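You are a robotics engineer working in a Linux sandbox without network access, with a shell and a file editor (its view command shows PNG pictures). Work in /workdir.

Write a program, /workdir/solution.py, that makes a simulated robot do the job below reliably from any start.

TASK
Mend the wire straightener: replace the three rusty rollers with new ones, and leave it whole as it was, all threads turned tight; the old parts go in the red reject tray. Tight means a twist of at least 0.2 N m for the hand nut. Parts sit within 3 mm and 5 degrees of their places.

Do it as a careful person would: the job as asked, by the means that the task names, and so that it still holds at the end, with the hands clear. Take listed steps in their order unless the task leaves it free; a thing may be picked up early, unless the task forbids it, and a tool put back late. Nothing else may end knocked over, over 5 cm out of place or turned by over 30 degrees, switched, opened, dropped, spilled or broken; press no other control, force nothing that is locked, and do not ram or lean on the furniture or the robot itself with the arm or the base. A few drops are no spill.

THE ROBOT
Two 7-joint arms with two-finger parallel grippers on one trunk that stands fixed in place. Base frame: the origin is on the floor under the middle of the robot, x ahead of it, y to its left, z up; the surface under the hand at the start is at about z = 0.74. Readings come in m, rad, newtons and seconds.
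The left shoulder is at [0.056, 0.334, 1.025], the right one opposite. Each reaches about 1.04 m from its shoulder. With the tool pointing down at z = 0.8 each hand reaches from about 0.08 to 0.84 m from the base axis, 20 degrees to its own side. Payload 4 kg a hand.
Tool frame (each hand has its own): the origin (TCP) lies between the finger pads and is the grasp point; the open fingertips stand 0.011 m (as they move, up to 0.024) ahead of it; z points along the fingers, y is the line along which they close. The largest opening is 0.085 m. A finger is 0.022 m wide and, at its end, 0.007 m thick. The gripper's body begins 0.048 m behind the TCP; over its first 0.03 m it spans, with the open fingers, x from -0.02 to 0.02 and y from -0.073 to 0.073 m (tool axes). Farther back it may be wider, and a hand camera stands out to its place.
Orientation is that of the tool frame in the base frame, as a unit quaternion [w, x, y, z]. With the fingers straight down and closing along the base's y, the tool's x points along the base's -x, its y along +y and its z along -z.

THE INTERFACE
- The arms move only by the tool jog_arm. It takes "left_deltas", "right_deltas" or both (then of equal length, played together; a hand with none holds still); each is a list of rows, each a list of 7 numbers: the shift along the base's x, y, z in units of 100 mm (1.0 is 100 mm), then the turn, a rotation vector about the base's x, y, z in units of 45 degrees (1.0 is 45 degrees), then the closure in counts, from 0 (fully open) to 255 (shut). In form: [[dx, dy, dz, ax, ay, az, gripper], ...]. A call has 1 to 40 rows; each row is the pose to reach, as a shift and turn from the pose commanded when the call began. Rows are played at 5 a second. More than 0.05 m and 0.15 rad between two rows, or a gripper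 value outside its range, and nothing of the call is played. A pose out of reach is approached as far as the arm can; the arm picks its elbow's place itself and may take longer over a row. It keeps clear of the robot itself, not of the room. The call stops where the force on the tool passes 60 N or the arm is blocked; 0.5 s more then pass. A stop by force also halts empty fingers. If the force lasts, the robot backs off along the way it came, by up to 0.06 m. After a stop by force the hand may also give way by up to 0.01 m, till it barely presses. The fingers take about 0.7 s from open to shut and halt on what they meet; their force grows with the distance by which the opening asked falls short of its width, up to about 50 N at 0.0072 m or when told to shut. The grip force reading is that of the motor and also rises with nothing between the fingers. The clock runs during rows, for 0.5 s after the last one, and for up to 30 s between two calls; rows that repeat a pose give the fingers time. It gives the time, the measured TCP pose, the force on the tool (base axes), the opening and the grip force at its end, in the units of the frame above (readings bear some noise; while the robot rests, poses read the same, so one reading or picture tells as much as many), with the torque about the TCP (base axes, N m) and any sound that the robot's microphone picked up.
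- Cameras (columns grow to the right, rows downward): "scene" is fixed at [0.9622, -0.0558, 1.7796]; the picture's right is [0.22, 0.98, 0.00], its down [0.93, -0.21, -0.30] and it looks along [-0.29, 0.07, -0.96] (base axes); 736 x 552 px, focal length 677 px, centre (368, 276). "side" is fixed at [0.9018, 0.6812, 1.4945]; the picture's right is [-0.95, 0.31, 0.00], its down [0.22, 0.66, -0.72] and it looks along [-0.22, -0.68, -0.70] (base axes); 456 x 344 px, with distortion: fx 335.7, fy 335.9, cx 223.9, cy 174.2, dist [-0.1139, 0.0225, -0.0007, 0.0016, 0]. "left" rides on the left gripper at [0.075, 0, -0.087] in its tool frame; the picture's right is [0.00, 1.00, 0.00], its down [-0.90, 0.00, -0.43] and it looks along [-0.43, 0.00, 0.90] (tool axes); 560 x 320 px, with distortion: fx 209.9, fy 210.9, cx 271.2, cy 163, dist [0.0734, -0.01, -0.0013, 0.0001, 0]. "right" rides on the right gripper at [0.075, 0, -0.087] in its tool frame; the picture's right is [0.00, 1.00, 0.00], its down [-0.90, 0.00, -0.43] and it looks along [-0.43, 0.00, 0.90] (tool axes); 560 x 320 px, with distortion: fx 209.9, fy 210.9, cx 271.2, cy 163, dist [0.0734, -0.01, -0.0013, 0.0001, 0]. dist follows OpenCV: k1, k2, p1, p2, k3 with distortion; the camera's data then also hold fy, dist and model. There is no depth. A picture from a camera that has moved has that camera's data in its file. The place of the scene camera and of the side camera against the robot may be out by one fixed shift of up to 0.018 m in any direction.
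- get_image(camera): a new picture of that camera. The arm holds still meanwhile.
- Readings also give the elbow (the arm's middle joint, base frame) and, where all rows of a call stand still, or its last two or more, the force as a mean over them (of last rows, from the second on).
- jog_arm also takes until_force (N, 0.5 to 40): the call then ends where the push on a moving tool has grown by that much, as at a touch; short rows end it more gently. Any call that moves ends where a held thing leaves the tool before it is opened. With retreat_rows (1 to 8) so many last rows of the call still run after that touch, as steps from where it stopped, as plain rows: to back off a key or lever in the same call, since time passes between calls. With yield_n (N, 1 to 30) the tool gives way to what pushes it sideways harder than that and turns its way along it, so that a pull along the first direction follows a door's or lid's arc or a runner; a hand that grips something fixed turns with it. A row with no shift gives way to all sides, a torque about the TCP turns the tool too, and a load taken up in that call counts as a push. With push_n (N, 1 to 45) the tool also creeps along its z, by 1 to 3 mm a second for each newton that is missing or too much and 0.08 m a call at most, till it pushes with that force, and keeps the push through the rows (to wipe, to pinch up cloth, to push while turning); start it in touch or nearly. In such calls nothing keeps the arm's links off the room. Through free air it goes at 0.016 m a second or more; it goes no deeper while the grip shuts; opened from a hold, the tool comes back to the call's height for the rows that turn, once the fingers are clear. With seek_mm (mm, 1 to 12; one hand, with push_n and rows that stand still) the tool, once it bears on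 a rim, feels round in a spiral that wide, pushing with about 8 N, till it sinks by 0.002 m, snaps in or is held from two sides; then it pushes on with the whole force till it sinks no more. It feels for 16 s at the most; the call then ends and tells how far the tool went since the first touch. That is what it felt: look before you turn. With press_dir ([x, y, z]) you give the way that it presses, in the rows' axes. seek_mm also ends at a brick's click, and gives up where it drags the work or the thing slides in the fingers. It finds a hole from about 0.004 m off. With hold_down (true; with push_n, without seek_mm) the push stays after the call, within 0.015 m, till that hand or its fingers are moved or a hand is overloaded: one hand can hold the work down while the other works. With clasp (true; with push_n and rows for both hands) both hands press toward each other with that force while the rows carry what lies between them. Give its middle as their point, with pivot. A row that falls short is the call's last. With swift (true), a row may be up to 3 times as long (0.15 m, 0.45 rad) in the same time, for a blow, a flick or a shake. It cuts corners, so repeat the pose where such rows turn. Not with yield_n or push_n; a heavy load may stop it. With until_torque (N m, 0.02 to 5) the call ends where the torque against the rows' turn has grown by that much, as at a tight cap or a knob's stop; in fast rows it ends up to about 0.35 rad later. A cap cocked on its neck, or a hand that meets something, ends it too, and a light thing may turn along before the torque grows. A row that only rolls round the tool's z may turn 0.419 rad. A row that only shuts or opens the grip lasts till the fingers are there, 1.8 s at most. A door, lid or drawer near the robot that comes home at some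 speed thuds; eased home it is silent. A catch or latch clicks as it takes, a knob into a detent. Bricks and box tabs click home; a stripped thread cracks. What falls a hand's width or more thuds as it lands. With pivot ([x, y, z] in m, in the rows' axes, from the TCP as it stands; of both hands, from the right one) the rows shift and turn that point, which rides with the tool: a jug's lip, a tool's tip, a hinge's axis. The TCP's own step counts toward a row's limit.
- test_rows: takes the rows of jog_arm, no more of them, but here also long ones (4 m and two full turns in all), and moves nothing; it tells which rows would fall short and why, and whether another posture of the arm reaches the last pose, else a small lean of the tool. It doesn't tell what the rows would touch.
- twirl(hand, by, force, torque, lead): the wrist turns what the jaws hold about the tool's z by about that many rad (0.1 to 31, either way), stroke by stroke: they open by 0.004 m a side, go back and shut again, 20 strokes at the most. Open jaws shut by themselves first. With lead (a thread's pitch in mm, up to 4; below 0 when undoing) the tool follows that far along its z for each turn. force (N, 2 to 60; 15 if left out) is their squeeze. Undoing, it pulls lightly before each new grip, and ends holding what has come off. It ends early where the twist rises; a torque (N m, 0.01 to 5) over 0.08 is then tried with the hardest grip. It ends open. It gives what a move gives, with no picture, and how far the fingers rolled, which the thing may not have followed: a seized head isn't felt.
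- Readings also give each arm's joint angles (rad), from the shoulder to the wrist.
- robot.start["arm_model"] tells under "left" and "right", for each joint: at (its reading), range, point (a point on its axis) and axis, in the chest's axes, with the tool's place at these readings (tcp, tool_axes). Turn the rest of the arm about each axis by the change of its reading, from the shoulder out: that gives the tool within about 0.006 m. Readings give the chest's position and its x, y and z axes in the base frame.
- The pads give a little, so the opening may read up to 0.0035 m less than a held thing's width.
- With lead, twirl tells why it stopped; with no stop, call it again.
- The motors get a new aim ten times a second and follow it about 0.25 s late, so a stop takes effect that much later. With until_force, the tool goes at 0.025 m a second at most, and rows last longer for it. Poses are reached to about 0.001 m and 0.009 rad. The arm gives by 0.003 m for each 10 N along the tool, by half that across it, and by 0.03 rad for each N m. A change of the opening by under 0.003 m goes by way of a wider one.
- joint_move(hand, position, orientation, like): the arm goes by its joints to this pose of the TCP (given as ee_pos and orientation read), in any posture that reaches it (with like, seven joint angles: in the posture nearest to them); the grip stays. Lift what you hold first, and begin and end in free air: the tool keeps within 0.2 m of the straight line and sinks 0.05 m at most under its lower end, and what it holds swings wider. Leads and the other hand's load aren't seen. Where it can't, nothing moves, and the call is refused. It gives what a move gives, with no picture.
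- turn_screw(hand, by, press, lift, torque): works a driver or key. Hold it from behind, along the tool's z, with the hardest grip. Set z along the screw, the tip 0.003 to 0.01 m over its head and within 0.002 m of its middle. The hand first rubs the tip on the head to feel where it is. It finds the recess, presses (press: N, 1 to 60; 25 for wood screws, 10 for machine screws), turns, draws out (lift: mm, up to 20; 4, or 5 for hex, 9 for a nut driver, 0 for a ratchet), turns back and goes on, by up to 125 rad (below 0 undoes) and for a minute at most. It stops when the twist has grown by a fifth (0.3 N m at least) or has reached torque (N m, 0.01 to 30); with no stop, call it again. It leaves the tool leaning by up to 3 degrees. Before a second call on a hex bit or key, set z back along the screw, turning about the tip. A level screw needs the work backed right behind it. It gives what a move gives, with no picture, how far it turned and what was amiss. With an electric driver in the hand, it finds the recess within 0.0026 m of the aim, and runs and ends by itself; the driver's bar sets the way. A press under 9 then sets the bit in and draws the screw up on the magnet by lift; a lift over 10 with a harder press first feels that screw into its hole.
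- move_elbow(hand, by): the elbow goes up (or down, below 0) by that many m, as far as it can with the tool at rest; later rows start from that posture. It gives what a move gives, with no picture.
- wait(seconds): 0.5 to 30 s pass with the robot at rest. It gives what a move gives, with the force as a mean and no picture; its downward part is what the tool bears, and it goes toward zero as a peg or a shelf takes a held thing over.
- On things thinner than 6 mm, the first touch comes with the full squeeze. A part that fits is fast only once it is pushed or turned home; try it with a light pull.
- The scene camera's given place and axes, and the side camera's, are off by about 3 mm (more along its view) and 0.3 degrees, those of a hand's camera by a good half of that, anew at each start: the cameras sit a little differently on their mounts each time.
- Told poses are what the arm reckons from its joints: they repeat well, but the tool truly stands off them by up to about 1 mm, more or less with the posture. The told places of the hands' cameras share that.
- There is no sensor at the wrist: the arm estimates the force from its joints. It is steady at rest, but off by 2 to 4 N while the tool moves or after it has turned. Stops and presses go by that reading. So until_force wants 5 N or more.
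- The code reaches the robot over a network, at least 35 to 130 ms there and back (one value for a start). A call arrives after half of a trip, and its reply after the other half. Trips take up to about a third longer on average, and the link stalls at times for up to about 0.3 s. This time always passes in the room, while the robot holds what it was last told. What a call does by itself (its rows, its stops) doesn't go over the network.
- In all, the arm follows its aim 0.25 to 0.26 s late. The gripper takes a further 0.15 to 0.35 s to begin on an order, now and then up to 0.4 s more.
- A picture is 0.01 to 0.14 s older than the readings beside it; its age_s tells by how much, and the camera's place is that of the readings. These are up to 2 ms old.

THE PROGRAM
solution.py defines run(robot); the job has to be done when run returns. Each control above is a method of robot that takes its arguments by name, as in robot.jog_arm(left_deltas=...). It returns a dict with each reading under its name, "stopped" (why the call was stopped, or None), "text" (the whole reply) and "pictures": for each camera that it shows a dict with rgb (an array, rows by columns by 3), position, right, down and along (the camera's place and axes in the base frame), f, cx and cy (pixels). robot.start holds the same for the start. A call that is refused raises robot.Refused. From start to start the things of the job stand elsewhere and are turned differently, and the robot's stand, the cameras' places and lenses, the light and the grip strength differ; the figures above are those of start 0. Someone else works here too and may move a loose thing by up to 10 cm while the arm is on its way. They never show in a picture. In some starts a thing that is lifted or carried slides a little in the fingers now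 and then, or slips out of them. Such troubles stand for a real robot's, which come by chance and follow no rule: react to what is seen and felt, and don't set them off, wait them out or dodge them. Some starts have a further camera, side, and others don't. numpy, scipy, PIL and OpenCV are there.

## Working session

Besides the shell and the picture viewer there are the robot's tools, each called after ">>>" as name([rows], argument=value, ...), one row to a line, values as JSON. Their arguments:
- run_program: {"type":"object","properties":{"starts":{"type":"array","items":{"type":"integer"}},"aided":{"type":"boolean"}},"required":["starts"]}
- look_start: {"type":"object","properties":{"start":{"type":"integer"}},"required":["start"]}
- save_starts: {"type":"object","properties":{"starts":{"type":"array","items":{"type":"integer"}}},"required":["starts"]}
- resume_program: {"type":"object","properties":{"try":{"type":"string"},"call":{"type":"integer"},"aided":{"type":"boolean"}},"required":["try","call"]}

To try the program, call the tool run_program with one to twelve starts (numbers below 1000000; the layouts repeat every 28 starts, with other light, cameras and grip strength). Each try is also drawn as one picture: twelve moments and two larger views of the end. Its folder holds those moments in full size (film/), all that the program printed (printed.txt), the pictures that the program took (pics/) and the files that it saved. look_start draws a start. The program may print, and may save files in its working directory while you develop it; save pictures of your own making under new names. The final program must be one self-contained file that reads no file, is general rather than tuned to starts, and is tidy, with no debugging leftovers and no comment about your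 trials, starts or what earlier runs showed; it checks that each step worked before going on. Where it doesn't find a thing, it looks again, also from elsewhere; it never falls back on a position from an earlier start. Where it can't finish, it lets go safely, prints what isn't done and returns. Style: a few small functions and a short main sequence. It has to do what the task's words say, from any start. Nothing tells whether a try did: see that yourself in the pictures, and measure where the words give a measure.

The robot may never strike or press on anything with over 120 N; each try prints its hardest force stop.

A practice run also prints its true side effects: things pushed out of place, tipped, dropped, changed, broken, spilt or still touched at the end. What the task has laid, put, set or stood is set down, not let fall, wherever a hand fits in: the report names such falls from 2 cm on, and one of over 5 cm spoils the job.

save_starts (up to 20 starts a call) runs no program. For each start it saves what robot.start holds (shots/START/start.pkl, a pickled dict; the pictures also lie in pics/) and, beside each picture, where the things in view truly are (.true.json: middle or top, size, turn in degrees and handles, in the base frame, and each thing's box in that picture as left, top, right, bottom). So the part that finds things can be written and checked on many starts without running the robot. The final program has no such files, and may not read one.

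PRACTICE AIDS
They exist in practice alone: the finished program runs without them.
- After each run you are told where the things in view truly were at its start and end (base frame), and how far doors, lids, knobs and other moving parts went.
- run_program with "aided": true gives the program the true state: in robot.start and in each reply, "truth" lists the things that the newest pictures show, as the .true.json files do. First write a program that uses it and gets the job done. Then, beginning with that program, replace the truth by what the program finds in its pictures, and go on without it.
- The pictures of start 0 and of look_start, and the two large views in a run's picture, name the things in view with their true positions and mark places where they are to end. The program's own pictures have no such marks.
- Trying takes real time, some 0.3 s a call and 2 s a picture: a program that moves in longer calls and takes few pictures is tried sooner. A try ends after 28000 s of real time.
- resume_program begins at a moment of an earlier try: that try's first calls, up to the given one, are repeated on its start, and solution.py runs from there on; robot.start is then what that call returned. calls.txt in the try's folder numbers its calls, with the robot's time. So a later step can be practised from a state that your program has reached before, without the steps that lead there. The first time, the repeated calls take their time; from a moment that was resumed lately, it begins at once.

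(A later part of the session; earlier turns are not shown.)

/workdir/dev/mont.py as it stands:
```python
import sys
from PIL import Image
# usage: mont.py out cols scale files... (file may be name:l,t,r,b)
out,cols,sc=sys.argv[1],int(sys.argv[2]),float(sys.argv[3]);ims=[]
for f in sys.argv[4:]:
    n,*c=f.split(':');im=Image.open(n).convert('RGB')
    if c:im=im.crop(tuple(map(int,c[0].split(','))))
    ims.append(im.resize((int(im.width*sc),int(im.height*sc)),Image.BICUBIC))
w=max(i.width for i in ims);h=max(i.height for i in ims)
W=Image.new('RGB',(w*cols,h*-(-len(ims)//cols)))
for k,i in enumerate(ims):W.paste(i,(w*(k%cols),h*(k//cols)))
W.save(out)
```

```bash
cd /workdir
cat > dev/lib1.py <<'E'
import numpy as np, pickle, time, traceback
from scipy.spatial.transform import Rotation as Rot
np.set_printoptions(precision=4,suppress=True,linewidth=200)
LOG=open('log.txt','w');T0=time.time()
def log(*a):print(*a,file=LOG,flush=True)
ez=np.array([0,0,1.])
def tool(h,l=0.):
    d=np.array([np.cos(h),np.sin(h),0])
    z=-np.cos(l)*ez+np.sin(l)*d;x=np.cos(l)*d+np.sin(l)*ez
    return np.column_stack([x,np.cross(z,x),z])
def cnt(w):return float(np.clip((0.0853-w)/0.0853*255,0,255))
TIP=0.014
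class Arm:
    def __init__(s,robot,name):
        s.r=robot;s.n=name;s.last=robot.start;s.g=0;s.sg=1 if name=='left' else -1
        s.sync();x=s.R[:,0];s.h=np.arctan2(x[1],x[0]);s.l=np.arcsin(x[2])
    def sync(s):s.cp,s.cR=s.p,s.R
    def park(s):
        s.h,s.l=-s.sg*0.5,0.6
        x,y,z,w=Rot.from_matrix(tool(s.h,s.l)).as_quat()
        s.last=s.r.joint_move(hand=s.n,position=[0.55,s.sg*0.5,1.1],orientation=[w,x,y,z],like=[-0.7,0.2,0,1.5,0,1.,0.9]);s.sync()
    @property
    def p(s):return np.array(s.last[s.n+'_ee_pos'])
    @property
    def tip(s):return s.p+s.R[:,2]*TIP
    @property
    def ctip(s):return s.cp+s.cR[:,2]*TIP
    @property
    def R(s):
        w,x,y,z=s.last[s.n+'_orientation'];return Rot.from_quat([x,y,z,w]).as_matrix()
    def az(s,p):return np.arctan2(p[1]-s.sg*.33,p[0]-.06)
    def v(s,k):return np.array(s.last[s.n+'_'+k])
    def play(s,ps,tag='',**kw):
        for i in range(0,len(ps),40):
            rows=[]
            for q,h,l,g in ps[i:i+40]:
                R=tool(h,l);p=q-R[:,2]*TIP
                rows.append([float(x) for x in (*(p-s.cp)*10,*Rot.from_matrix(R@s.cR.T).as_rotvec()/(np.pi/4),g)])
            s.last=s.r.jog_arm(**{s.n+'_deltas':rows},**kw)
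            s.cp,s.cR,s.h,s.l,s.g=p,R,h,l,g
            e='%s n%d err %s %s'%(tag,len(rows),np.round((s.p-p)*1000,1),np.round(Rot.from_matrix(s.R@R.T).as_rotvec(),3))
            s.show(e)
            if s.last['stopped']:
                s.sync();x=s.R[:,0];d=np.arctan2(x[1],x[0]);ref=s.az(s.p)-s.sg*s.v('joint angles')[6];s.h=ref+(d-ref+np.pi)%(2*np.pi)-np.pi
                return s.last['stopped']
    def path(s,p,h=None,l=None,step=0.04,rot=0.13):
        p=np.array(p,float);h=s.h if h is None else h;l=s.l if l is None else l
        p0=s.ctip;n=int(max(np.linalg.norm(p-p0)/step,np.hypot(h-s.h,l-s.l)/rot))+1
        return [(p0+(p-p0)*t,s.h+(h-s.h)*t,s.l+(l-s.l)*t,s.g) for t in np.arange(1,n+1)/n]
    def go(s,p,h=None,l=None,step=0.04,rot=0.13,tag='go',**kw):return s.play(s.path(p,h,l,step,rot),tag,**kw)
    def grip(s,g):s.play([(s.ctip,s.h,s.l,g)],'grip%d'%g)
    def show(s,t):
        extra=[l for l in s.last['text'].split('\n') if not l.startswith(('left','right','chest','clock'))]
        log('%.0f|%.1f'%(time.time()-T0,s.last['clock']),s.n[0],t,'tip',s.tip,'F',s.v('force'),'T',s.v('ft_torque'),'w',s.v('gripper_width'),s.v('gripper_force'),'q',np.round(s.v('joint angles'),2),s.last['stopped'] or '',extra or '')
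    def pic(s,cam=None,tag=''):
        r=s.r.get_image(camera=cam or s.n);r['tag']=tag;PICS.append(r);pickle.dump(PICS,open('pics.pkl','wb'));log('pic',len(PICS)-1,tag);return r
PICS=[]
def things(r,name):return [t for t in r['truth'] if t['name']==name]
def near(r,name,p):
    t=min(things(r,name),key=lambda t:np.linalg.norm(np.array(t['centre'])-p));return t['centre'],t['yaw'],t['tilt']
def begin(robot):
    L=Arm(robot,'left');R=Arm(robot,'right')
    rows=lambda a:[[0,0,(1.12-a.p[2])*10*t,0,0,0,0] for t in (1/3,2/3,1)]
    L.last=R.last=robot.jog_arm(left_deltas=rows(L),right_deltas=rows(R))
    L.park();R.park();L.pic('scene');return L,R
E
cat > dev/e3.py <<'E'
def unscrew(A,n,lean,span,rot,maxs,swift=False):
    az=A.az(n);z=0.811 if lean==0 else 0.817;P=lambda z:np.array([n[0],n[1],z])
    A.g=cnt(0.04)
    A.go(P(1.05),az,max(lean,0.3));A.go(P(0.87),az,lean);A.pic(tag='over nut');A.pic('scene')
    A.go(P(0.87),az-span,rot=rot);A.go(P(z),step=0.02)
    for i in range(maxs):
        A.grip(255);z+=2*span/2/np.pi*0.00125
        try:A.go(P(z),az+span,rot=rot,tag='TURN')
        except A.r.Refused as e:
            log('refused',e);A.go(A.ctip,az+span,rot=rot,tag='TURN');A.go(P(z))
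        log('   nut',near(A.last,'hand nut',n),near(A.last,'straightener body',n))
        if lean==0 and i>=2:
            z0=A.tip[2];A.go(P(z+0.004),tag='pull')
            if A.tip[2]-z0>0.003:
                log('off after',i+1);A.pic(tag='off');A.go(P(0.85),tag='lift');return True
            A.go(P(z))
        A.grip(cnt(0.036));A.go(P(z),az-span,rot=0.4 if swift else rot,tag='back',**({'swift':True} if swift else {}))
def screw(A,n,mode):
    az=A.az(n);P=lambda z:np.array([n[0],n[1],z]);span=2.6
    A.go(P(0.85),az,rot=0.4);A.go(P(0.85)-tool(az)[:,0]*0.02);A.pic(tag='stud');A.go(P(0.85));A.go(P(0.85),az+span,rot=0.4)
    A.go(P(0.83));A.pic(tag='above');A.pic('scene')
    A.go(P(0.81),step=0.002,until_force=6,tag='touch');log('   nut',near(A.last,'hand nut',n))
    z=A.tip[2]-0.001
    for i in range(14):
        z=max(z-2*span/2/np.pi*0.00125,0.811)
        st=A.go(P(z),az-span,rot=0.4,tag='TURN',until_torque=0.4)
        log('   nut',near(A.last,'hand nut',n),near(A.last,'straightener body',n))
        if st:
            A.last=A.r.wait(seconds=0.5);A.show('wait')
            for k in range(6):
                A.go(A.ctip,A.h-0.05,tag='more');log('   nut',near(A.last,'hand nut',n),near(A.last,'straightener body',n))
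            A.grip(cnt(0.036));A.last=A.r.wait(seconds=0.5);A.show('wait');log('   nut',near(A.last,'hand nut',n))
            if near(A.last,'hand nut',n)[0][2]<0.8085:break
        A.grip(cnt(0.036));A.go(P(z));A.go(P(z),az+span,rot=0.4,tag='back');A.grip(cnt(0.0235) if mode else 255)
    A.last=A.r.twirl(hand=A.n,by=1.0,force=20,torque=0.3,lead=1.25);A.show('twirl');log('   nut',near(A.last,'hand nut',n))
def run(robot):
    key=robot.start['left_ee_pos'][0]
    L,R=begin(robot)
    n=np.array(min((t['centre'] for t in things(robot.start,'hand nut')),key=lambda c:c[1]))
    if key in(0.5127,0.5027):
        if unscrew(R,n,0,2.6,0.4,13):screw(R,n,key==0.5027)
    elif key==0.515:
        unscrew(R,n,0.55,0.9,0.14,5);R.pic(tag='lean');R.pic('side');R.go(R.ctip+ez*.05);unscrew(R,n,0.55,0.9,0.14,4,True)
    else:
        b,yaw,_=near(robot.start,'straightener body',n);a=np.radians(yaw);ex=np.array([np.cos(a),np.sin(a),0]);ey=np.cross(ez,ex)
        q=np.array([b[0],b[1],0])-ex*0.14-ey*0.075
        R.g=255;R.go(q+ez*1.05,0,0.3);R.go(q+ez*.8,0,0);R.go(q+ez*.76);R.go(q+ez*.74,step=0.002,until_force=6,tag='table')
        R.go(q+ez*.754);R.go(q+ez*.754+ey*0.025,step=0.002,until_force=30,tag='push');log(near(R.last,'straightener body',n))
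        R.go(q+ez*.76);R.go(q+ez*.8);q=q-ey*0.04
        for w,l in((0.02,0),(0.044,0),(0.06,0),(0.085,0),(0.044,0.5),(0.044,0.95)):
            R.g=cnt(w);R.go(q+ez*.8,0,l);R.go(q+ez*.768);R.go(q+ez*.73,step=0.002,until_force=6,tag='table %s %s'%(w,l));R.go(q+ez*.8)
        R.pic('side');R.pic('scene')
E
cat dev/lib1.py dev/e3.py > solution.py
```

```text
(no output)
```

>>> run_program(starts=[8,36,0,10], aided=true)

```text
start 8: the program ran to its end; ended at 251 s after 108 calls; force stops 0; side effects: none; picture: runs/005_start8/film.png
truly, at the start (base frame, m): straightener body middle [0.617, -0.085, 0.775], turned 93.0 degrees; grooved roller middle [0.602, -0.179, 0.773], turned 93.0 degrees; grooved roller middle [0.815, -0.14, 0.749], turned -104.0 degrees; grooved roller middle [0.719, -0.118, 0.749], turned 76.0 degrees; grooved roller middle [0.637, -0.083, 0.773], turned 93.0 degrees; grooved roller middle [0.595, -0.055, 0.773], turned 93.0 degrees; grooved roller middle [0.633, -0.022, 0.773], turned 93.0 degrees; grooved roller middle [0.843, -0.23, 0.749], turned -8.0 degrees; long keeper bar middle [0.597, -0.086, 0.788], turned 93.0 degrees; short keeper bar middle [0.637, -0.083, 0.788], turned 93.0 degrees; roller guard middle [0.617, -0.085, 0.809], turned 93.0 degrees; hand nut middle [0.625, -0.229, 0.808], turned 93.0 degrees; hand nut middle [0.609, 0.06, 0.808], turned 93.0 degrees; rusty roller middle [0.64, -0.145, 0.773], turned 93.0 degrees; rusty roller middle [0.599, -0.117, 0.773], turned 93.0 degrees; rusty roller middle [0.592, 0.007, 0.773], turned 93.0 degrees
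truly, at the end (base frame, m): straightener body middle [0.617, -0.085, 0.775], turned 93.0 degrees; grooved roller middle [0.602, -0.179, 0.773], turned 93.0 degrees; grooved roller middle [0.815, -0.14, 0.749], turned -104.0 degrees; grooved roller middle [0.719, -0.118, 0.749], turned 76.0 degrees; grooved roller middle [0.637, -0.083, 0.773], turned 93.0 degrees; grooved roller middle [0.595, -0.055, 0.773], turned 93.0 degrees; grooved roller middle [0.633, -0.022, 0.773], turned 93.0 degrees; grooved roller middle [0.843, -0.23, 0.749], turned -8.0 degrees; long keeper bar middle [0.597, -0.086, 0.788], turned 93.0 degrees; short keeper bar middle [0.637, -0.083, 0.788], turned 93.0 degrees; roller guard middle [0.617, -0.085, 0.809], turned 93.0 degrees; hand nut middle [0.625, -0.229, 0.808], turned -90.0 degrees; hand nut middle [0.609, 0.06, 0.808], turned 93.0 degrees; rusty roller middle [0.641, -0.145, 0.773], turned 93.0 degrees; rusty roller middle [0.599, -0.117, 0.773], turned 93.0 degrees; rusty roller middle [0.592, 0.007, 0.773], turned 93.0 degrees

start 36: the program ran to its end; ended at 323 s after 133 calls; force stops 0; side effects: none; picture: runs/005_start36/film.png
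truly, at the start (base frame, m): straightener body middle [0.617, -0.085, 0.775], turned 93.0 degrees; grooved roller middle [0.602, -0.179, 0.773], turned 93.0 degrees; grooved roller middle [0.815, -0.14, 0.749], turned -104.0 degrees; grooved roller middle [0.719, -0.118, 0.749], turned 76.0 degrees; grooved roller middle [0.637, -0.083, 0.773], turned 93.0 degrees; grooved roller middle [0.595, -0.055, 0.773], turned 93.0 degrees; grooved roller middle [0.633, -0.022, 0.773], turned 93.0 degrees; grooved roller middle [0.843, -0.23, 0.749], turned -8.0 degrees; long keeper bar middle [0.597, -0.086, 0.788], turned 93.0 degrees; short keeper bar middle [0.637, -0.083, 0.788], turned 93.0 degrees; roller guard middle [0.617, -0.085, 0.809], turned 93.0 degrees; hand nut middle [0.625, -0.229, 0.808], turned 93.0 degrees; hand nut middle [0.609, 0.06, 0.808], turned 93.0 degrees; rusty roller middle [0.64, -0.145, 0.773], turned 93.0 degrees; rusty roller middle [0.599, -0.117, 0.773], turned 93.0 degrees; rusty roller middle [0.592, 0.007, 0.773], turned 93.0 degrees
truly, at the end (base frame, m): straightener body middle [0.617, -0.085, 0.775], turned 93.0 degrees; grooved roller middle [0.602, -0.179, 0.773], turned 93.0 degrees; grooved roller middle [0.815, -0.14, 0.749], turned -104.0 degrees; grooved roller middle [0.719, -0.118, 0.749], turned 76.0 degrees; grooved roller middle [0.637, -0.083, 0.773], turned 93.0 degrees; grooved roller middle [0.595, -0.055, 0.773], turned 93.0 degrees; grooved roller middle [0.633, -0.022, 0.773], turned 93.0 degrees; grooved roller middle [0.843, -0.23, 0.749], turned -8.0 degrees; long keeper bar middle [0.597, -0.086, 0.788], turned 93.0 degrees; short keeper bar middle [0.637, -0.083, 0.788], turned 93.0 degrees;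 roller guard middle [0.617, -0.085, 0.809], turned 93.0 degrees; hand nut middle [0.625, -0.229, 0.808], turned -65.0 degrees; hand nut middle [0.609, 0.06, 0.808], turned 93.0 degrees; rusty roller middle [0.64, -0.145, 0.773], turned 93.0 degrees; rusty roller middle [0.599, -0.117, 0.773], turned 93.0 degrees; rusty roller middle [0.592, 0.007, 0.773], turned 93.0 degrees

start 0: the program ran to its end; ended at 108 s after 55 calls; force stops 0; side effects: none; picture: runs/005_start0/film.png
truly, at the start (base frame, m): straightener body middle [0.706, 0.094, 0.775], turned 127.0 degrees; grooved roller middle [0.746, 0.007, 0.773], turned 127.0 degrees; grooved roller middle [0.875, -0.223, 0.749], turned 129.0 degrees; grooved roller middle [0.691, -0.338, 0.749], turned -117.0 degrees; grooved roller middle [0.722, 0.106, 0.773], turned 127.0 degrees; grooved roller middle [0.671, 0.106, 0.773], turned 127.0 degrees; grooved roller middle [0.684, 0.155, 0.773], turned 127.0 degrees; grooved roller middle [0.599, -0.118, 0.749], turned 29.0 degrees; long keeper bar middle [0.69, 0.082, 0.788], turned 127.0 degrees; short keeper bar middle [0.722, 0.106, 0.788], turned 127.0 degrees; roller guard middle [0.706, 0.094, 0.809], turned 127.0 degrees; hand nut middle [0.793, -0.022, 0.808], turned 127.0 degrees; hand nut middle [0.618, 0.209, 0.808], turned 127.0 degrees; rusty roller middle [0.759, 0.056, 0.773], turned 127.0 degrees; rusty roller middle [0.708, 0.057, 0.773], turned 127.0 degrees; rusty roller middle [0.634, 0.156, 0.773], turned 127.0 degrees
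truly, at the end (base frame, m): straightener body middle [0.706, 0.094, 0.775], turned 127.0 degrees; grooved roller middle [0.746, 0.007, 0.773], turned 127.0 degrees; grooved roller middle [0.875, -0.223, 0.749], turned 129.0 degrees; grooved roller middle [0.691, -0.338, 0.749], turned -117.0 degrees; grooved roller middle [0.722, 0.106, 0.773], turned 127.0 degrees; grooved roller middle [0.671, 0.106, 0.773], turned 127.0 degrees; grooved roller middle [0.684, 0.155, 0.773], turned 127.0 degrees; grooved roller middle [0.599, -0.118, 0.749], turned 29.0 degrees; long keeper bar middle [0.69, 0.082, 0.788], turned 127.0 degrees; short keeper bar middle [0.722, 0.106, 0.788], turned 127.0 degrees; roller guard middle [0.706, 0.094, 0.809], turned 127.0 degrees; hand nut middle [0.793, -0.022, 0.811], turned -39.0 degrees; hand nut middle [0.618, 0.209, 0.808], turned 127.0 degrees; rusty roller middle [0.759, 0.056, 0.773], turned 127.0 degrees; rusty roller middle [0.708, 0.057, 0.773], turned 127.0 degrees; rusty roller middle [0.634, 0.156, 0.773], turned 127.0 degrees

start 10: the program ran to its end; ended at 66 s after 38 calls; force stops 0; side effects: straight nut is still touched; picture: runs/005_start10/film.png
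truly, at the start (base frame, m): straightener body middle [0.646, -0.084, 0.775], turned 94.0 degrees; grooved roller middle [0.632, -0.178, 0.773], turned 94.0 degrees; grooved roller middle [0.604, -0.466, 0.749], turned 87.0 degrees; grooved roller middle [0.521, -0.238, 0.749], turned 3.0 degrees; grooved roller middle [0.666, -0.082, 0.773], turned 94.0 degrees; grooved roller middle [0.624, -0.054, 0.773], turned 94.0 degrees; grooved roller middle [0.661, -0.02, 0.773], turned 94.0 degrees; grooved roller middle [0.867, -0.32, 0.749], turned 102.0 degrees; long keeper bar middle [0.626, -0.085, 0.788], turned 94.0 degrees; short keeper bar middle [0.666, -0.082, 0.788], turned 94.0 degrees; roller guard middle [0.646, -0.084, 0.809], turned 94.0 degrees; hand nut middle [0.655, -0.228, 0.808], turned 94.0 degrees; hand nut middle [0.636, 0.061, 0.808], turned 94.0 degrees; rusty roller middle [0.67, -0.144, 0.773], turned 94.0 degrees; rusty roller middle [0.628, -0.116, 0.773], turned 94.0 degrees; rusty roller middle [0.619, 0.008, 0.773], turned 94.0 degrees
truly, at the end (base frame, m): straightener body middle [0.645, -0.084, 0.775], turned 94.0 degrees; grooved roller middle [0.631, -0.178, 0.773], turned 94.0 degrees; grooved roller middle [0.604, -0.466, 0.749], turned 87.0 degrees; grooved roller middle [0.521, -0.238, 0.749], turned 3.0 degrees; grooved roller middle [0.665, -0.082, 0.773], turned 94.0 degrees; grooved roller middle [0.623, -0.054, 0.773], turned 94.0 degrees; grooved roller middle [0.661, -0.021, 0.773], turned 93.0 degrees; grooved roller middle [0.867, -0.32, 0.749], turned 102.0 degrees; long keeper bar middle [0.625, -0.085, 0.788], turned 94.0 degrees; short keeper bar middle [0.665, -0.082, 0.788], turned 94.0 degrees; roller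 guard middle [0.645, -0.084, 0.809], turned 94.0 degrees; hand nut middle [0.654, -0.228, 0.808], turned 94.0 degrees; hand nut middle [0.636, 0.061, 0.808], turned 94.0 degrees; rusty roller middle [0.669, -0.144, 0.773], turned 94.0 degrees; rusty roller middle [0.627, -0.116, 0.773], turned 94.0 degrees; rusty roller middle [0.619, 0.008, 0.773], turned 94.0 degrees
```

```bash
cd /workdir; f() { sed -E 's/ q \[[^]]*\]//; s/\[ +/[/g; s/ +/ /g; s/\) \(\[0.[67].*//; s/ err [^t]*tip/ tip/' ; }; L=runs/005_start8/log.txt; sed -n 8,14p $L | f; echo ...; grep -n 'off after' $L; grep -B8 -A22 'off after' $L | f | cut -c1-330; echo ...; tail -32 $L | f | cut -c1-250
```

```text
25|19.0 r grip255 n1 tip [0.6254 -0.2288 0.8115] F [-2.5 2.1 -1.4] T [0.13 0. 0.01] w 0.0267 42.8 
57|23.8 r TURN n14 tip [0.6257 -0.2296 0.8121] F [-4. 1.2 -4.5] T [-0.12 0.07 -0.12] w 0.0267 42.7 
 nut ([0.625, -0.229, 0.809], 32.0, 0
62|25.4 r grip147 n1 tip [0.6259 -0.2296 0.8122] F [-0.3 1.5 -2.8] T [0.02 0.09 0.01] w 0.0363 0.1 
68|30.3 r back n14 tip [0.6258 -0.228 0.812 ] F [-2.3 2.6 -3.3] T [0.05 -0.08 -0.1 ] w 0.0363 0.0 
72|31.5 r grip255 n1 tip [0.6259 -0.2284 0.8118] F [-2.5 2.2 -2.9] T [-0.01 -0.05 -0.18] w 0.0264 43.2 
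107|36.2 r TURN n14 tip [0.6263 -0.2298 0.8129] F [-2.1 -0.9 -4.5] T [0.08 -0.07 -0.05] w 0.0264 42.5 
...
57:off after 8
372|106.1 r pull n1 tip [0.6255 -0.2295 0.818 ] F [-0.8 2.3 -11.5] T [-0.12 -0.05 -0.03] w 0.0264 42.6 
376|106.8 r go n1 tip [0.6255 -0.2295 0.818 ] F [-2.6 1.5 -4.7] T [-0.12 0.08 -0.03] w 0.0264 42.7 
380|108.0 r grip147 n1 tip [0.6256 -0.2295 0.8182] F [-0.4 0.8 -2.3] T [0.29 0.13 0.05] w 0.036 0.1 
385|112.8 r back n14 tip [0.6257 -0.2289 0.8181] F [-1.9 1.2 -3.8] T [0.2 0.06 0.07] w 0.036 0.0 
390|114.0 r grip255 n1 tip [0.6257 -0.2284 0.8182] F [-1.9 1.4 -3.6] T [0.31 0.09 -0.03] w 0.0252 42.7 
430|119.0 r TURN n14 tip [0.6261 -0.2298 0.8197] F [-0.8 1.2 -2.4] T [0.01 0.03 0.1 ] w 0.0252 42.8 
 nut ([0.625, -0.229, 0.817], -46.0, 0
434|119.8 r pull n1 tip [0.6256 -0.2295 0.8229] F [-1.4 0.6 -2.1] T [0.1 -0.06 -0.01] w 0.0252 43.3 
off after 8
pic 3 off
437|120.6 r lift n1 tip [0.6255 -0.2294 0.8504] F [-1.4 -0.4 0.1] T [0.38 -0.05 -0.02] w 0.0252 43.0 
443|123.0 r go n7 tip [0.626 -0.2284 0.8499] F [-3.7 2.2 -4.4] T [0.18 -0.21 0. ] w 0.0252 42.7 
445|123.8 r go n1 tip [0.6054 -0.2323 0.8504] F [-2.7 -0.2 -5.1] T [0.34 -0.19 0.05] w 0.0252 42.8 
pic 4 stud
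448|124.6 r go n1 tip [0.6257 -0.2288 0.8496] F [-1.4 -0.2 -6.1] T [0.46 -0.04 0.16] w 0.0252 42.6 
454|127.2 r go n7 tip [0.6261 -0.2293 0.8505] F [-1.1 0.5 -1.4] T [-0.03 0.11 -0.01] w 0.0252 42.7 
456|127.9 r go n1 tip [0.6255 -0.2288 0.8302] F [-0.9 0.4 -2.2] T [0.1 -0.08 0.15] w 0.0252 42.7 
pic 5 above
pic 6 
468|130.5 r touch n10 tip [0.6258 -0.2298 0.8185] F [-0.1 0.5 0. ] T [-0.26 0.18 -0.15] w 0.0252 42.7 stopped in row 9 (right hand): the force on the tool changed by as much as was asked; the commanded pose now lies on the row's line, as far along as the tool got ["stopped in row 9 (right hand): the force on the tool changed by 
 nut ([0.625, -0.229, 0.815], -46.0, 0)
506|136.8 r TURN n13 tip [0.6256 -0.2286 0.8175] F [-1.1 -3.1 2.4] T [0.17 -0.19 -0.04] w 0.0252 42.3 
 nut ([0.625, -0.229, 0.814], 17.0, 0
510|137.9 r grip147 n1 tip [0.6251 -0.2278 0.8165] F [0. -1. 1.] T [0.27 -0.16 0.1 ] w 0.0357 0.0 
511|138.7 r go n1 tip [0.6252 -0.2278 0.8166] F [0.1 -1.1 1. ] T [0.28 -0.11 0.15] w 0.0357 0.1 
516|143.5 r back n14 tip [0.6251 -0.2285 0.8168] F [-0.3 -1.1 0.8] T [0.45 -0.27 0.12] w 0.0357 0.0 
520|144.6 r grip255 n1 tip [0.6248 -0.2292 0.8168] F [-0.8 -2.9 0.8] T [0.42 0.09 0.17] w 0.0267 42.8 
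547|149.5 r TURN n14 tip [0.6247 -0.2295 0.8159] F [-0.4 -2.6 -0.1] T [-0.39 0.02 -0.04] w 0.0267 43.0 
 nut ([0.625, -0.229, 0.813], 79.0, 0
551|150.6 r grip147 n1 tip [0.6249 -0.228 0.8158] F [0.1 1.6 0.6] T [-0.2 0.02 -0.18] w 0.0363 0.0 
551|151.4 r go n1 tip [0.6249 -0.2281 0.8159] F [0.1 1.8 0.3] T [-0.2 -0.01 -0.19] w 0.0363 0.0 
...
737|206.1 r TURN n14 tip [0.6237 -0.2304 0.8117] F [-5.6 -5.4 -0.4] T [0.19 0.26 -0.15] w 0.0252 43.1 
 nut ([0.625, -0.229, 0.809], -28.0, 0
744|207.7 r grip147 n1 tip [0.6238 -0.2304 0.8119] F [-0.6 -0.1 -0.7] T [0.16 0.23 0.01] w 0.0357 0.1 
745|208.4 r go n1 tip [0.6237 -0.2305 0.8117] F [-0.5 0. -0.8] T [0.09 0.31 0.01] w 0.0357 0.1 
752|213.4 r back n14 tip [0.6246 -0.2281 0.812 ] F [-1.1 0. 1.1] T [-0.08 0.09 -0.06] w 0.0357 0.0 
757|214.8 r grip255 n1 tip [0.6237 -0.2288 0.812 ] F [-2.2 -2.1 0.8] T [-0.3 -0.06 0.1 ] w 0.0264 42.9 
795|219.6 r TURN n14 tip [0.6241 -0.23 0.811 ] F [-2.4 -3.6 -0.2] T [0.34 0.42 -0.06] w 0.0264 42.5 
 nut ([0.625, -0.229, 0.808], 33.0, 0
802|221.3 r grip147 n1 tip [0.6241 -0.2299 0.8111] F [0.1 1.4 -0.6] T [0.12 0.29 -0.18] w 0.036 0.1 
803|222.1 r go n1 tip [0.6241 -0.23 0.811 ] F [0.1 1.3 -0.7] T [0.14 0.33 -0.14] w 0.036 0.0 
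808|227.0 r back n14 tip [0.6251 -0.2283 0.8119] F [0.5 1.2 -0.2] T [0.01 0.41 -0.27] w 0.036 0.0 
812|228.2 r grip255 n1 tip [0.6239 -0.2289 0.8119] F [-0.4 -1.8 0.9] T [0.29 0.2 0.12] w 0.0264 42.4 
830|230.8 r TURN n14 tip [0.6263 -0.2285 0.8108] F [-3.8 1.1 -2.2] T [-0.19 -0.11 -0.46] w 0.0249 42.7 stopped in row 7 (right hand): the torque grew by the amount asked; the commanded pose is now the measured one ['stopped in row 7 (right hand): the
 nut ([0.625, -0.229, 0.808], -80.0, 0
836|231.8 r wait tip [0.6263 -0.2285 0.8108] F [-4.2 1.1 -3.5] T [-0.18 -0.47 -0.28] w 0.0249 43.3 
841|232.6 r more n1 tip [0.6265 -0.2283 0.8108] F [-3.2 -0.1 -3.4] T [0.01 -0.3 0.66] w 0.0249 42.8 
 nut ([0.625, -0.229, 0.808], -80.0, 0
846|233.4 r more n1 tip [0.6266 -0.2284 0.8108] F [-2. 0.1 -3. ] T [-0.21 -0.18 0.56] w 0.0252 42.5 
 nut ([0.625, -0.229, 0.808], -82.0, 0
850|234.2 r more n1 tip [0.6267 -0.2285 0.8107] F [-1. -1.4 -3.4] T [0.19 0.09 0.26] w 0.0252 43.0 
 nut ([0.625, -0.229, 0.808], -84.0, 0
854|234.9 r more n1 tip [0.6267 -0.2286 0.8107] F [-1.7 -1. -3.3] T [0.31 0.06 0.74] w 0.0252 42.1 
 nut ([0.625, -0.229, 0.808], -86.0, 0
859|235.7 r more n1 tip [0.6267 -0.2287 0.8107] F [-1.1 -0.8 -3.7] T [0.08 -0.06 0.65] w 0.0252 42.3 
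 nut ([0.625, -0.229, 0.808], -88.0, 0
863|236.4 r more n1 tip [0.6269 -0.2287 0.8106] F [-0.2 -1.7 -3.8] T [0.15 -0.1 0.56] w 0.0255 42.4 
 nut ([0.625, -0.229, 0.808], -90.0, 0
868|237.8 r grip147 n1 tip [0.6262 -0.228 0.8108] F [-1.9 -1.1 -3.2] T [0.16 -0.02 -0.11] w 0.036 0.0 
869|238.8 r wait tip [0.6262 -0.2281 0.8107] F [-1.9 -1. -3.6] T [0.12 -0.05 -0.13] w 0.036 0.1 
 nut ([0.625, -0.229, 0.808], -90.0, 0)
916|250.8 r twirl tip [0.6266 -0.2287 0.8107] F [-1.8 0.2 -3. ] T [0.11 -0.11 -0.03] w 0.0381 0.1 the twist at the wrist rose to the torque asked for ['fingers rolled: 0.0', 'strokes: 2', 'stopped: the twist at the wrist rose to the torque asked for'
 nut ([0.625, -0.229, 0.808], -90.0, 0)
```

```bash
cd /workdir; cat > dev/f.sh <<'E'
sed -E 's/ q \[[^]]*\]//; s/\[ +/[/g; s/ +/ /g; s/\) \(\[0.[67].*//; s/ \[["'"'"']stopped.*//; s/; the commanded.*//'
E
L=runs/005_start36/log.txt; grep 'off after' $L; grep -A100 'off after' $L | grep -A1 'TURN\|touch' | grep -v '^--' | sh dev/f.sh | sed -E 's/ err [^t]*tip/ tip/' | paste - - | cut -c1-230|head -12;  tail -32 $L | sh dev/f.sh | sed -E 's/ err [^t]*tip/ tip/'| grep -A1 'TURN\|more\|twirl' | grep -v '^--'| paste - - | cut -c1-230; echo; echo LEAN; sed -n '5,16p;42,50p' runs/005_start0/log.txt | sed -E 's/\[ +/[/g; s/ +/ /g'; echo PUSH; grep -A1 push runs/005_start10/log.txt | sh dev/f.sh;  grep table runs/005_start10/log.txt | sh dev/f.sh | sed -E 's/ err [^t]*tip/ tip/'| cut -c1-130
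```

```text
off after 8
456|129.8 r touch n10 tip [0.6246 -0.2283 0.819 ] F [-0.3 -0.6 0.8] T [0.1 0.06 0.16] w 0.0248 35.8 stopped in row 7 (right hand): the force on the tool changed by as much as was asked	 nut ([0.625, -0.229, 0.815], -44.0, 0)
490|134.6 r TURN n13 tip [0.6248 -0.229 0.818 ] F [-2.8 1.3 1.9] T [-0.24 -0.19 -0.1 ] w 0.0248 35.5 	 nut ([0.625, -0.229, 0.814], 19.0, 0
532|147.5 r TURN n14 tip [0.6258 -0.228 0.8165] F [-0.7 2. 1.6] T [0.13 -0.22 0.01] w 0.0267 10.2 	 nut ([0.625, -0.229, 0.813], 80.0, 0
574|160.3 r TURN n14 tip [0.6255 -0.2287 0.8153] F [1. 3.9 1. ] T [-0.09 0.19 -0.18] w 0.0248 5.9 	 nut ([0.625, -0.229, 0.812], 154.0, 0
615|173.1 r TURN n14 tip [0.6261 -0.2277 0.8144] F [2.2 5.7 1.6] T [-0.17 0.27 -0.02] w 0.0267 9.2 	 nut ([0.625, -0.229, 0.811], -144.0, 0
653|186.5 r TURN n14 tip [0.6249 -0.2293 0.8135] F [-4.3 1.5 -2.1] T [0. -0.15 0.14] w 0.0248 5.2 	 nut ([0.625, -0.229, 0.81], -71.0, 0
699|199.1 r TURN n14 tip [0.626 -0.2281 0.8123] F [0.3 3.2 -2.3] T [0.06 -0.25 -0.01] w 0.0267 8.7 	 nut ([0.625, -0.229, 0.809], -10.0, 0
743|211.9 r TURN n14 tip [0.6263 -0.2277 0.8119] F [-0.7 5.6 -1.4] T [-0.27 -0.22 -0.01] w 0.0248 4.9 	 nut ([0.625, -0.229, 0.808], 64.0, 0
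790|224.8 r TURN n14 tip [0.6244 -0.2294 0.8119] F [-4.2 -0.3 -1.3] T [0.12 -0.21 0.1 ] w 0.0265 8.7 	 nut ([0.625, -0.229, 0.808], -59.0, 0
828|237.2 r TURN n14 tip [0.6248 -0.2293 0.812 ] F [-2.7 -0.9 -0.2] T [0.18 0.12 -0.08] w 0.026 7.1 	 nut ([0.625, -0.229, 0.808], -63.0, 0
867|250.0 r TURN n14 tip [0.6244 -0.2293 0.8118] F [-2.9 -1. 2.3] T [0.14 0.23 0.1 ] w 0.026 6.9 	 nut ([0.625, -0.229, 0.808], -65.0, 0
909|262.6 r TURN n14 tip [0.6244 -0.2295 0.812 ] F [-1.4 2. 0.9] T [-0.16 0.35 -0.01] w 0.0255 6.7 	 nut ([0.625, -0.229, 0.808], -65.0, 0
867|250.0 r TURN n14 tip [0.6244 -0.2293 0.8118] F [-2.9 -1. 2.3] T [0.14 0.23 0.1 ] w 0.026 6.9 	 nut ([0.625, -0.229, 0.808], -65.0, 0
909|262.6 r TURN n14 tip [0.6244 -0.2295 0.812 ] F [-1.4 2. 0.9] T [-0.16 0.35 -0.01] w 0.0255 6.7 	 nut ([0.625, -0.229, 0.808], -65.0, 0
953|275.9 r TURN n14 tip [0.6243 -0.2293 0.812 ] F [-4.7 1.5 0.6] T [-0.28 -0.04 0.09] w 0.0255 7.2 	 nut ([0.625, -0.229, 0.808], -66.0, 0
994|289.9 r TURN n14 tip [0.6247 -0.2292 0.8119] F [-3.6 -0.5 -1.1] T [0.11 -0.03 -0.07] w 0.0255 7.3 	 nut ([0.625, -0.229, 0.808], -67.0, 0
1032|302.2 r TURN n14 tip [0.624 -0.2295 0.812 ] F [-2.8 1. 0.5] T [-0.05 0.12 -0.02] w 0.0255 7.0 	 nut ([0.625, -0.229, 0.808], -67.0, 0
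1101|323.4 r twirl tip [0.6256 -0.229 0.811 ] F [-0.8 0.9 1.2] T [0.01 -0.2 0.05] w 0.0395 0.0 the twist at the wrist rose to the torque asked for ['fingers rolled: 0.384', 'strokes: 2', 'stopped: the twist at the wrist rose to th

LEAN
pic 2 
23|17.6 r go n7 err [-0.2 -0.2 -0.2] [0.005 0.005 -0.003] tip [0.7927 -0.0222 0.8697] F [-0.7 -1.5 0.4] T [0.61 -0.41 -0.23] w 0.0405 0.0 q [0.67 1.19 0.41 0.5 0.1 1.2 -1.09] 
24|18.7 r go n3 err [0.5 0.2 -0. ] [0.004 0.003 0.001] tip [0.7935 -0.0218 0.8169] F [-2.5 -1.5 3.7] T [0.83 -0.32 -0.04] w 0.0405 0.0 q [0.68 1.24 0.41 0.58 0.1 1.09 -1.13] 
29|20.1 r grip255 n1 err [0.4 0.4 0.1] [0.006 0.003 -0. ] tip [0.7934 -0.0216 0.817 ] F [-2.2 -1.4 3.5] T [0.82 -0.52 0.04] w 0.0252 49.9 q [0.68 1.24 0.41 0.58 0.1 1.09 -1.13] 
48|23.2 r TURN n13 err [0.6 -0.2 0.1] [-0.005 -0.004 0.007] tip [0.7936 -0.0222 0.8174] F [2.1 -1.9 2.6] T [0.49 -0.31 -0.02] w 0.0252 49.5 q [0.06 1.31 -0.72 0.55 0.23 1.1 1.04] 
 nut ([0.793, -0.022, 0.808], -129.0, 0) ([0.706, 0.094, 0.775], 127.0, 0)
54|24.4 r grip147 n1 err [-0.5 0.4 -0.2] [-0.004 0. 0.002] tip [0.7925 -0.0216 0.8171] F [0.2 -0.8 2.2] T [0.42 -0.27 -0.09] w 0.036 0.0 q [0.06 1.3 -0.71 0.56 0.22 1.09 1.04] 
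57|27.6 r back n13 err [0.6 0.8 1. ] [0.001 0.002 0. ] tip [0.7936 -0.0212 0.8184] F [0.2 -1.8 3.8] T [0.9 -0.01 -0.12] w 0.036 0.0 q [0.68 1.24 0.39 0.57 0.13 1.1 -1.14] 
62|28.9 r grip255 n1 err [0.4 0.4 -0.7] [-0. 0.003 0. ] tip [0.7934 -0.0216 0.8166] F [1.2 -1.3 3.5] T [0.97 -0.25 -0.04] w 0.0265 50.3 q [0.68 1.24 0.39 0.57 0.13 1.09 -1.14] 
83|32.1 r TURN n13 err [0.4 -0.7 -0.7] [-0.012 -0.002 -0.001] tip [0.7934 -0.0228 0.817 ] F [0.5 -4.2 1. ] T [0.41 -0.69 -0.13] w 0.0252 49.4 q [0.06 1.31 -0.72 0.55 0.24 1.09 1.03] 
 nut ([0.793, -0.022, 0.808], -37.0, 0) ([0.706, 0.094, 0.775], 127.0, 0)
88|33.3 r grip147 n1 err [-0.4 0.5 -0.6] [-0.003 -0.003 -0.001] tip [0.7926 -0.0215 0.8172] F [0.3 -1.9 0.1] T [0.7 -0.31 -0.13] w 0.036 0.1 q [0.05 1.3 -0.73 0.57 0.24 1.08 1.03] 
211|73.2 r grip255 n1 err [-0.1 0.8 0.2] [-0.002 0.003 -0.001] tip [0.7929 -0.0213 0.8172] F [1.1 0.7 1.7] T [0.67 -0.44 -0.11] w 0.0265 49.8 q [0.7 1.25 0.48 0.57 0.04 1.09 -1.12] 
230|76.4 r TURN n13 err [0.6 -0.8 0.4] [-0.005 0. -0.001] tip [0.7936 -0.0228 0.8177] F [2.6 -2.6 1.3] T [0.31 -0.35 -0.1 ] w 0.0252 49.8 q [0.07 1.3 -0.66 0.55 0.17 1.09 1.05] 
 nut ([0.793, -0.022, 0.81], 8.0, 0) ([0.706, 0.094, 0.775], 127.0, 0)
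235|77.6 r grip147 n1 err [-0.4 0.2 0.2] [-0.005 0. -0.001] tip [0.7926 -0.0218 0.8175] F [-1.2 -2.2 1.5] T [0.62 -0.49 -0.34] w 0.036 0.0 q [0.07 1.29 -0.66 0.56 0.16 1.08 1.05] 
238|80.7 r back n5 err [-0.2 -0.3 -0.6] [-0. 0.002 -0.002] tip [0.7928 -0.0223 0.8168] F [-0.2 -4.2 0. ] T [1.14 -0.22 0.01] w 0.036 0.0 q [0.77 1.28 0.81 0.59 -0.32 1.1 -1. ] 
242|82.0 r grip255 n1 err [0.1 0.5 -0.7] [0.001 0.002 0. ] tip [0.7931 -0.0215 0.8167] F [1.2 -2.4 0. ] T [1.18 -0.45 -0.08] w 0.0267 50.0 q [0.77 1.28 0.8 0.59 -0.31 1.1 -1. ] 
263|85.2 r TURN n13 err [0.5 -0.7 -0.5] [-0.004 -0. 0.003] tip [0.7935 -0.0227 0.8172] F [5.1 -0.6 1.3] T [0.42 -0.18 -0.06] w 0.0265 49.9 q [0.13 1.25 -0.33 0.56 -0.19 1.09 1.17] 
 nut ([0.793, -0.022, 0.81], 111.0, 0) ([0.706, 0.094, 0.775], 127.0, 0)
271|87.5 r grip147 n1 err [0.5 -0.6 -0.5] [-0.004 -0. 0.003] tip [0.7935 -0.0226 0.8172] F [1.1 -1.7 1.3] T [0.5 -0.15 -0.09] w 0.0364 0.1 q [0.13 1.26 -0.33 0.55 -0.19 1.1 1.17] 
PUSH
32|22.8 r push n13 err [9.7 0.6 1.5] [0.004 0.002 0.008] tip [0.7153 -0.2195 0.7555] F [23.3 3.4 -5.4] T [-0.23 0.77 0.26] w 0.0 27.1 
([0.645, -0.084, 0.775], 94.0, 0)
21|18.6 r table n11 tip [0.7304 -0.2177 0.7498] F [-2.3 0.8 1.5] T [-0.23 -0.29 0.08] w 0.0 27.1 stopped in row 9 (right hand): th
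43|29.9 r table 0.02 0 n20 tip [0.7704 -0.2156 0.7502] F [-1.4 -0.7 0.2] T [-0.03 -0.14 -0.06] w 0.0201 0.2 stopped in row 13 (rig
52|36.8 r table 0.044 0 n20 tip [0.7704 -0.2154 0.748 ] F [-0.8 1. 0.1] T [-0.38 -0.05 0.13] w 0.044 0.0 stopped in row 15 (right 
59|43.9 r table 0.06 0 n20 tip [0.7708 -0.2162 0.7453] F [-0.2 -0.8 1.8] T [0.18 0.11 -0.09] w 0.06 0.1 stopped in row 15 (right h
68|51.6 r table 0.085 0 n20 tip [0.7704 -0.2152 0.7371] F [-0.6 0.8 2.6] T [-0.14 -0.08 0.15] w 0.0852 0.8 stopped in row 19 (righ
78|59.5 r table 0.044 0.5 n20 tip [0.7706 -0.2168 0.7523] F [-1.9 -0.4 -1.5] T [0.06 -0.16 -0.06] w 0.0435 0.1 stopped in row 12 (
96|65.1 r table 0.044 0.95 n20 tip [0.7706 -0.2142 0.7957] F [-0.9 1.2 1.4] T [-0.07 -0.06 -0.28] w 0.0435 0.1 stopped in row 4 (r
```

```bash
cd /workdir
cat > t.py <<'E'
import pickle, numpy as np, json, glob, cv2
np.set_printoptions(precision=2,suppress=True,linewidth=200)
def proj(p,X):
    d=X-p['position'];z=d@p['along'];x=d@p['right']/z;y=d@p['down']/z
    k1,k2,p1,p2,k3=p.get('dist',np.zeros(5));r=x*x+y*y;g=1+r*(k1+r*(k2+r*k3))
    return np.stack([p['f']*(x*g+2*p1*x*y+p2*(r+2*x*x))+p['cx'],p.get('fy',p['f'])*(y*g+p1*(r+2*y*y)+2*p2*x*y)+p['cy']],-1)
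from collections import defaultdict
S=defaultdict(list);H=np.zeros((400,500))
tiles=[]
for i in range(40):
    s=pickle.load(open(f'shots/{i}/start.pkl','rb'));p=s['pictures']['scene']
    th=json.load(open(f'shots/{i}/pics/000_scene.true.json'))['things']
    gx,gy=np.meshgrid(np.arange(.2,1.15,.002),np.arange(-.7,.7,.002),indexing='ij')
    uv=proj(p,np.stack([gx,gy,gx*0+.75],-1)).astype(np.float32)
    o=cv2.remap(p['rgb'],uv[...,0],uv[...,1],cv2.INTER_LINEAR).astype(np.float32)
    l=np.log(cv2.GaussianBlur(o,(0,0),1)+4);ok=o.sum(-1)>0
    t=np.median(l[150:400,150:550][ok[150:400,150:550]],0);l-=t
    a=l[...,0]-l[...,1];b=l[...,2]-l[...,1]
    H+=np.histogram2d(b[ok],a[ok],bins=(400,500),range=((-2,2),(-1,4)))[0]
    S['t'].append(np.exp(t))
    # shift of scene camera from roller boxes
    e=[np.array([(t['box'][0]+t['box'][2])/2,(t['box'][1]+t['box'][3])/2])-proj(p,np.array(t['centre'])) for t in th if t['name']=='hand nut' or t['centre'][2]<.76]
    S['e'].append(np.median(e,0)/p['f']*(p['position'][2]-.75)*1000)
print(np.array(S['t']).min(0),np.array(S['t']).max(0));print(np.array(S['e']).T.round(0))
im=cv2.applyColorMap((np.log1p(H)/np.log1p(H.max())*255).astype(np.uint8),cv2.COLORMAP_JET);im=cv2.resize(im,None,fx=2,fy=2)
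for v in np.arange(-2,4,.5):
    cv2.line(im,(int((v+1)*200),0),(int((v+1)*200),800),(255,255,255));cv2.putText(im,str(v),(int((v+1)*200),12),0,.5,(255,255,255))
    cv2.line(im,(0,int((v+2)*200)),(1000,int((v+2)*200)),(255,255,255));cv2.putText(im,str(v),(0,int((v+2)*200)),0,.5,(255,255,255))
cv2.imwrite('v/a.png',im[:720,:800])
E
python3 t.py
```

```text
Traceback (most recent call last):
  File "/workdir/t.py", line 22, in <module>
    e=[np.array([(t['box'][0]+t['box'][2])/2,(t['box'][1]+t['box'][3])/2])-proj(p,np.array(t['centre'])) for t in th if t['name']=='hand nut' or t['centre'][2]<.76]
                  ~^^^^^^^
KeyError: 'box'
```

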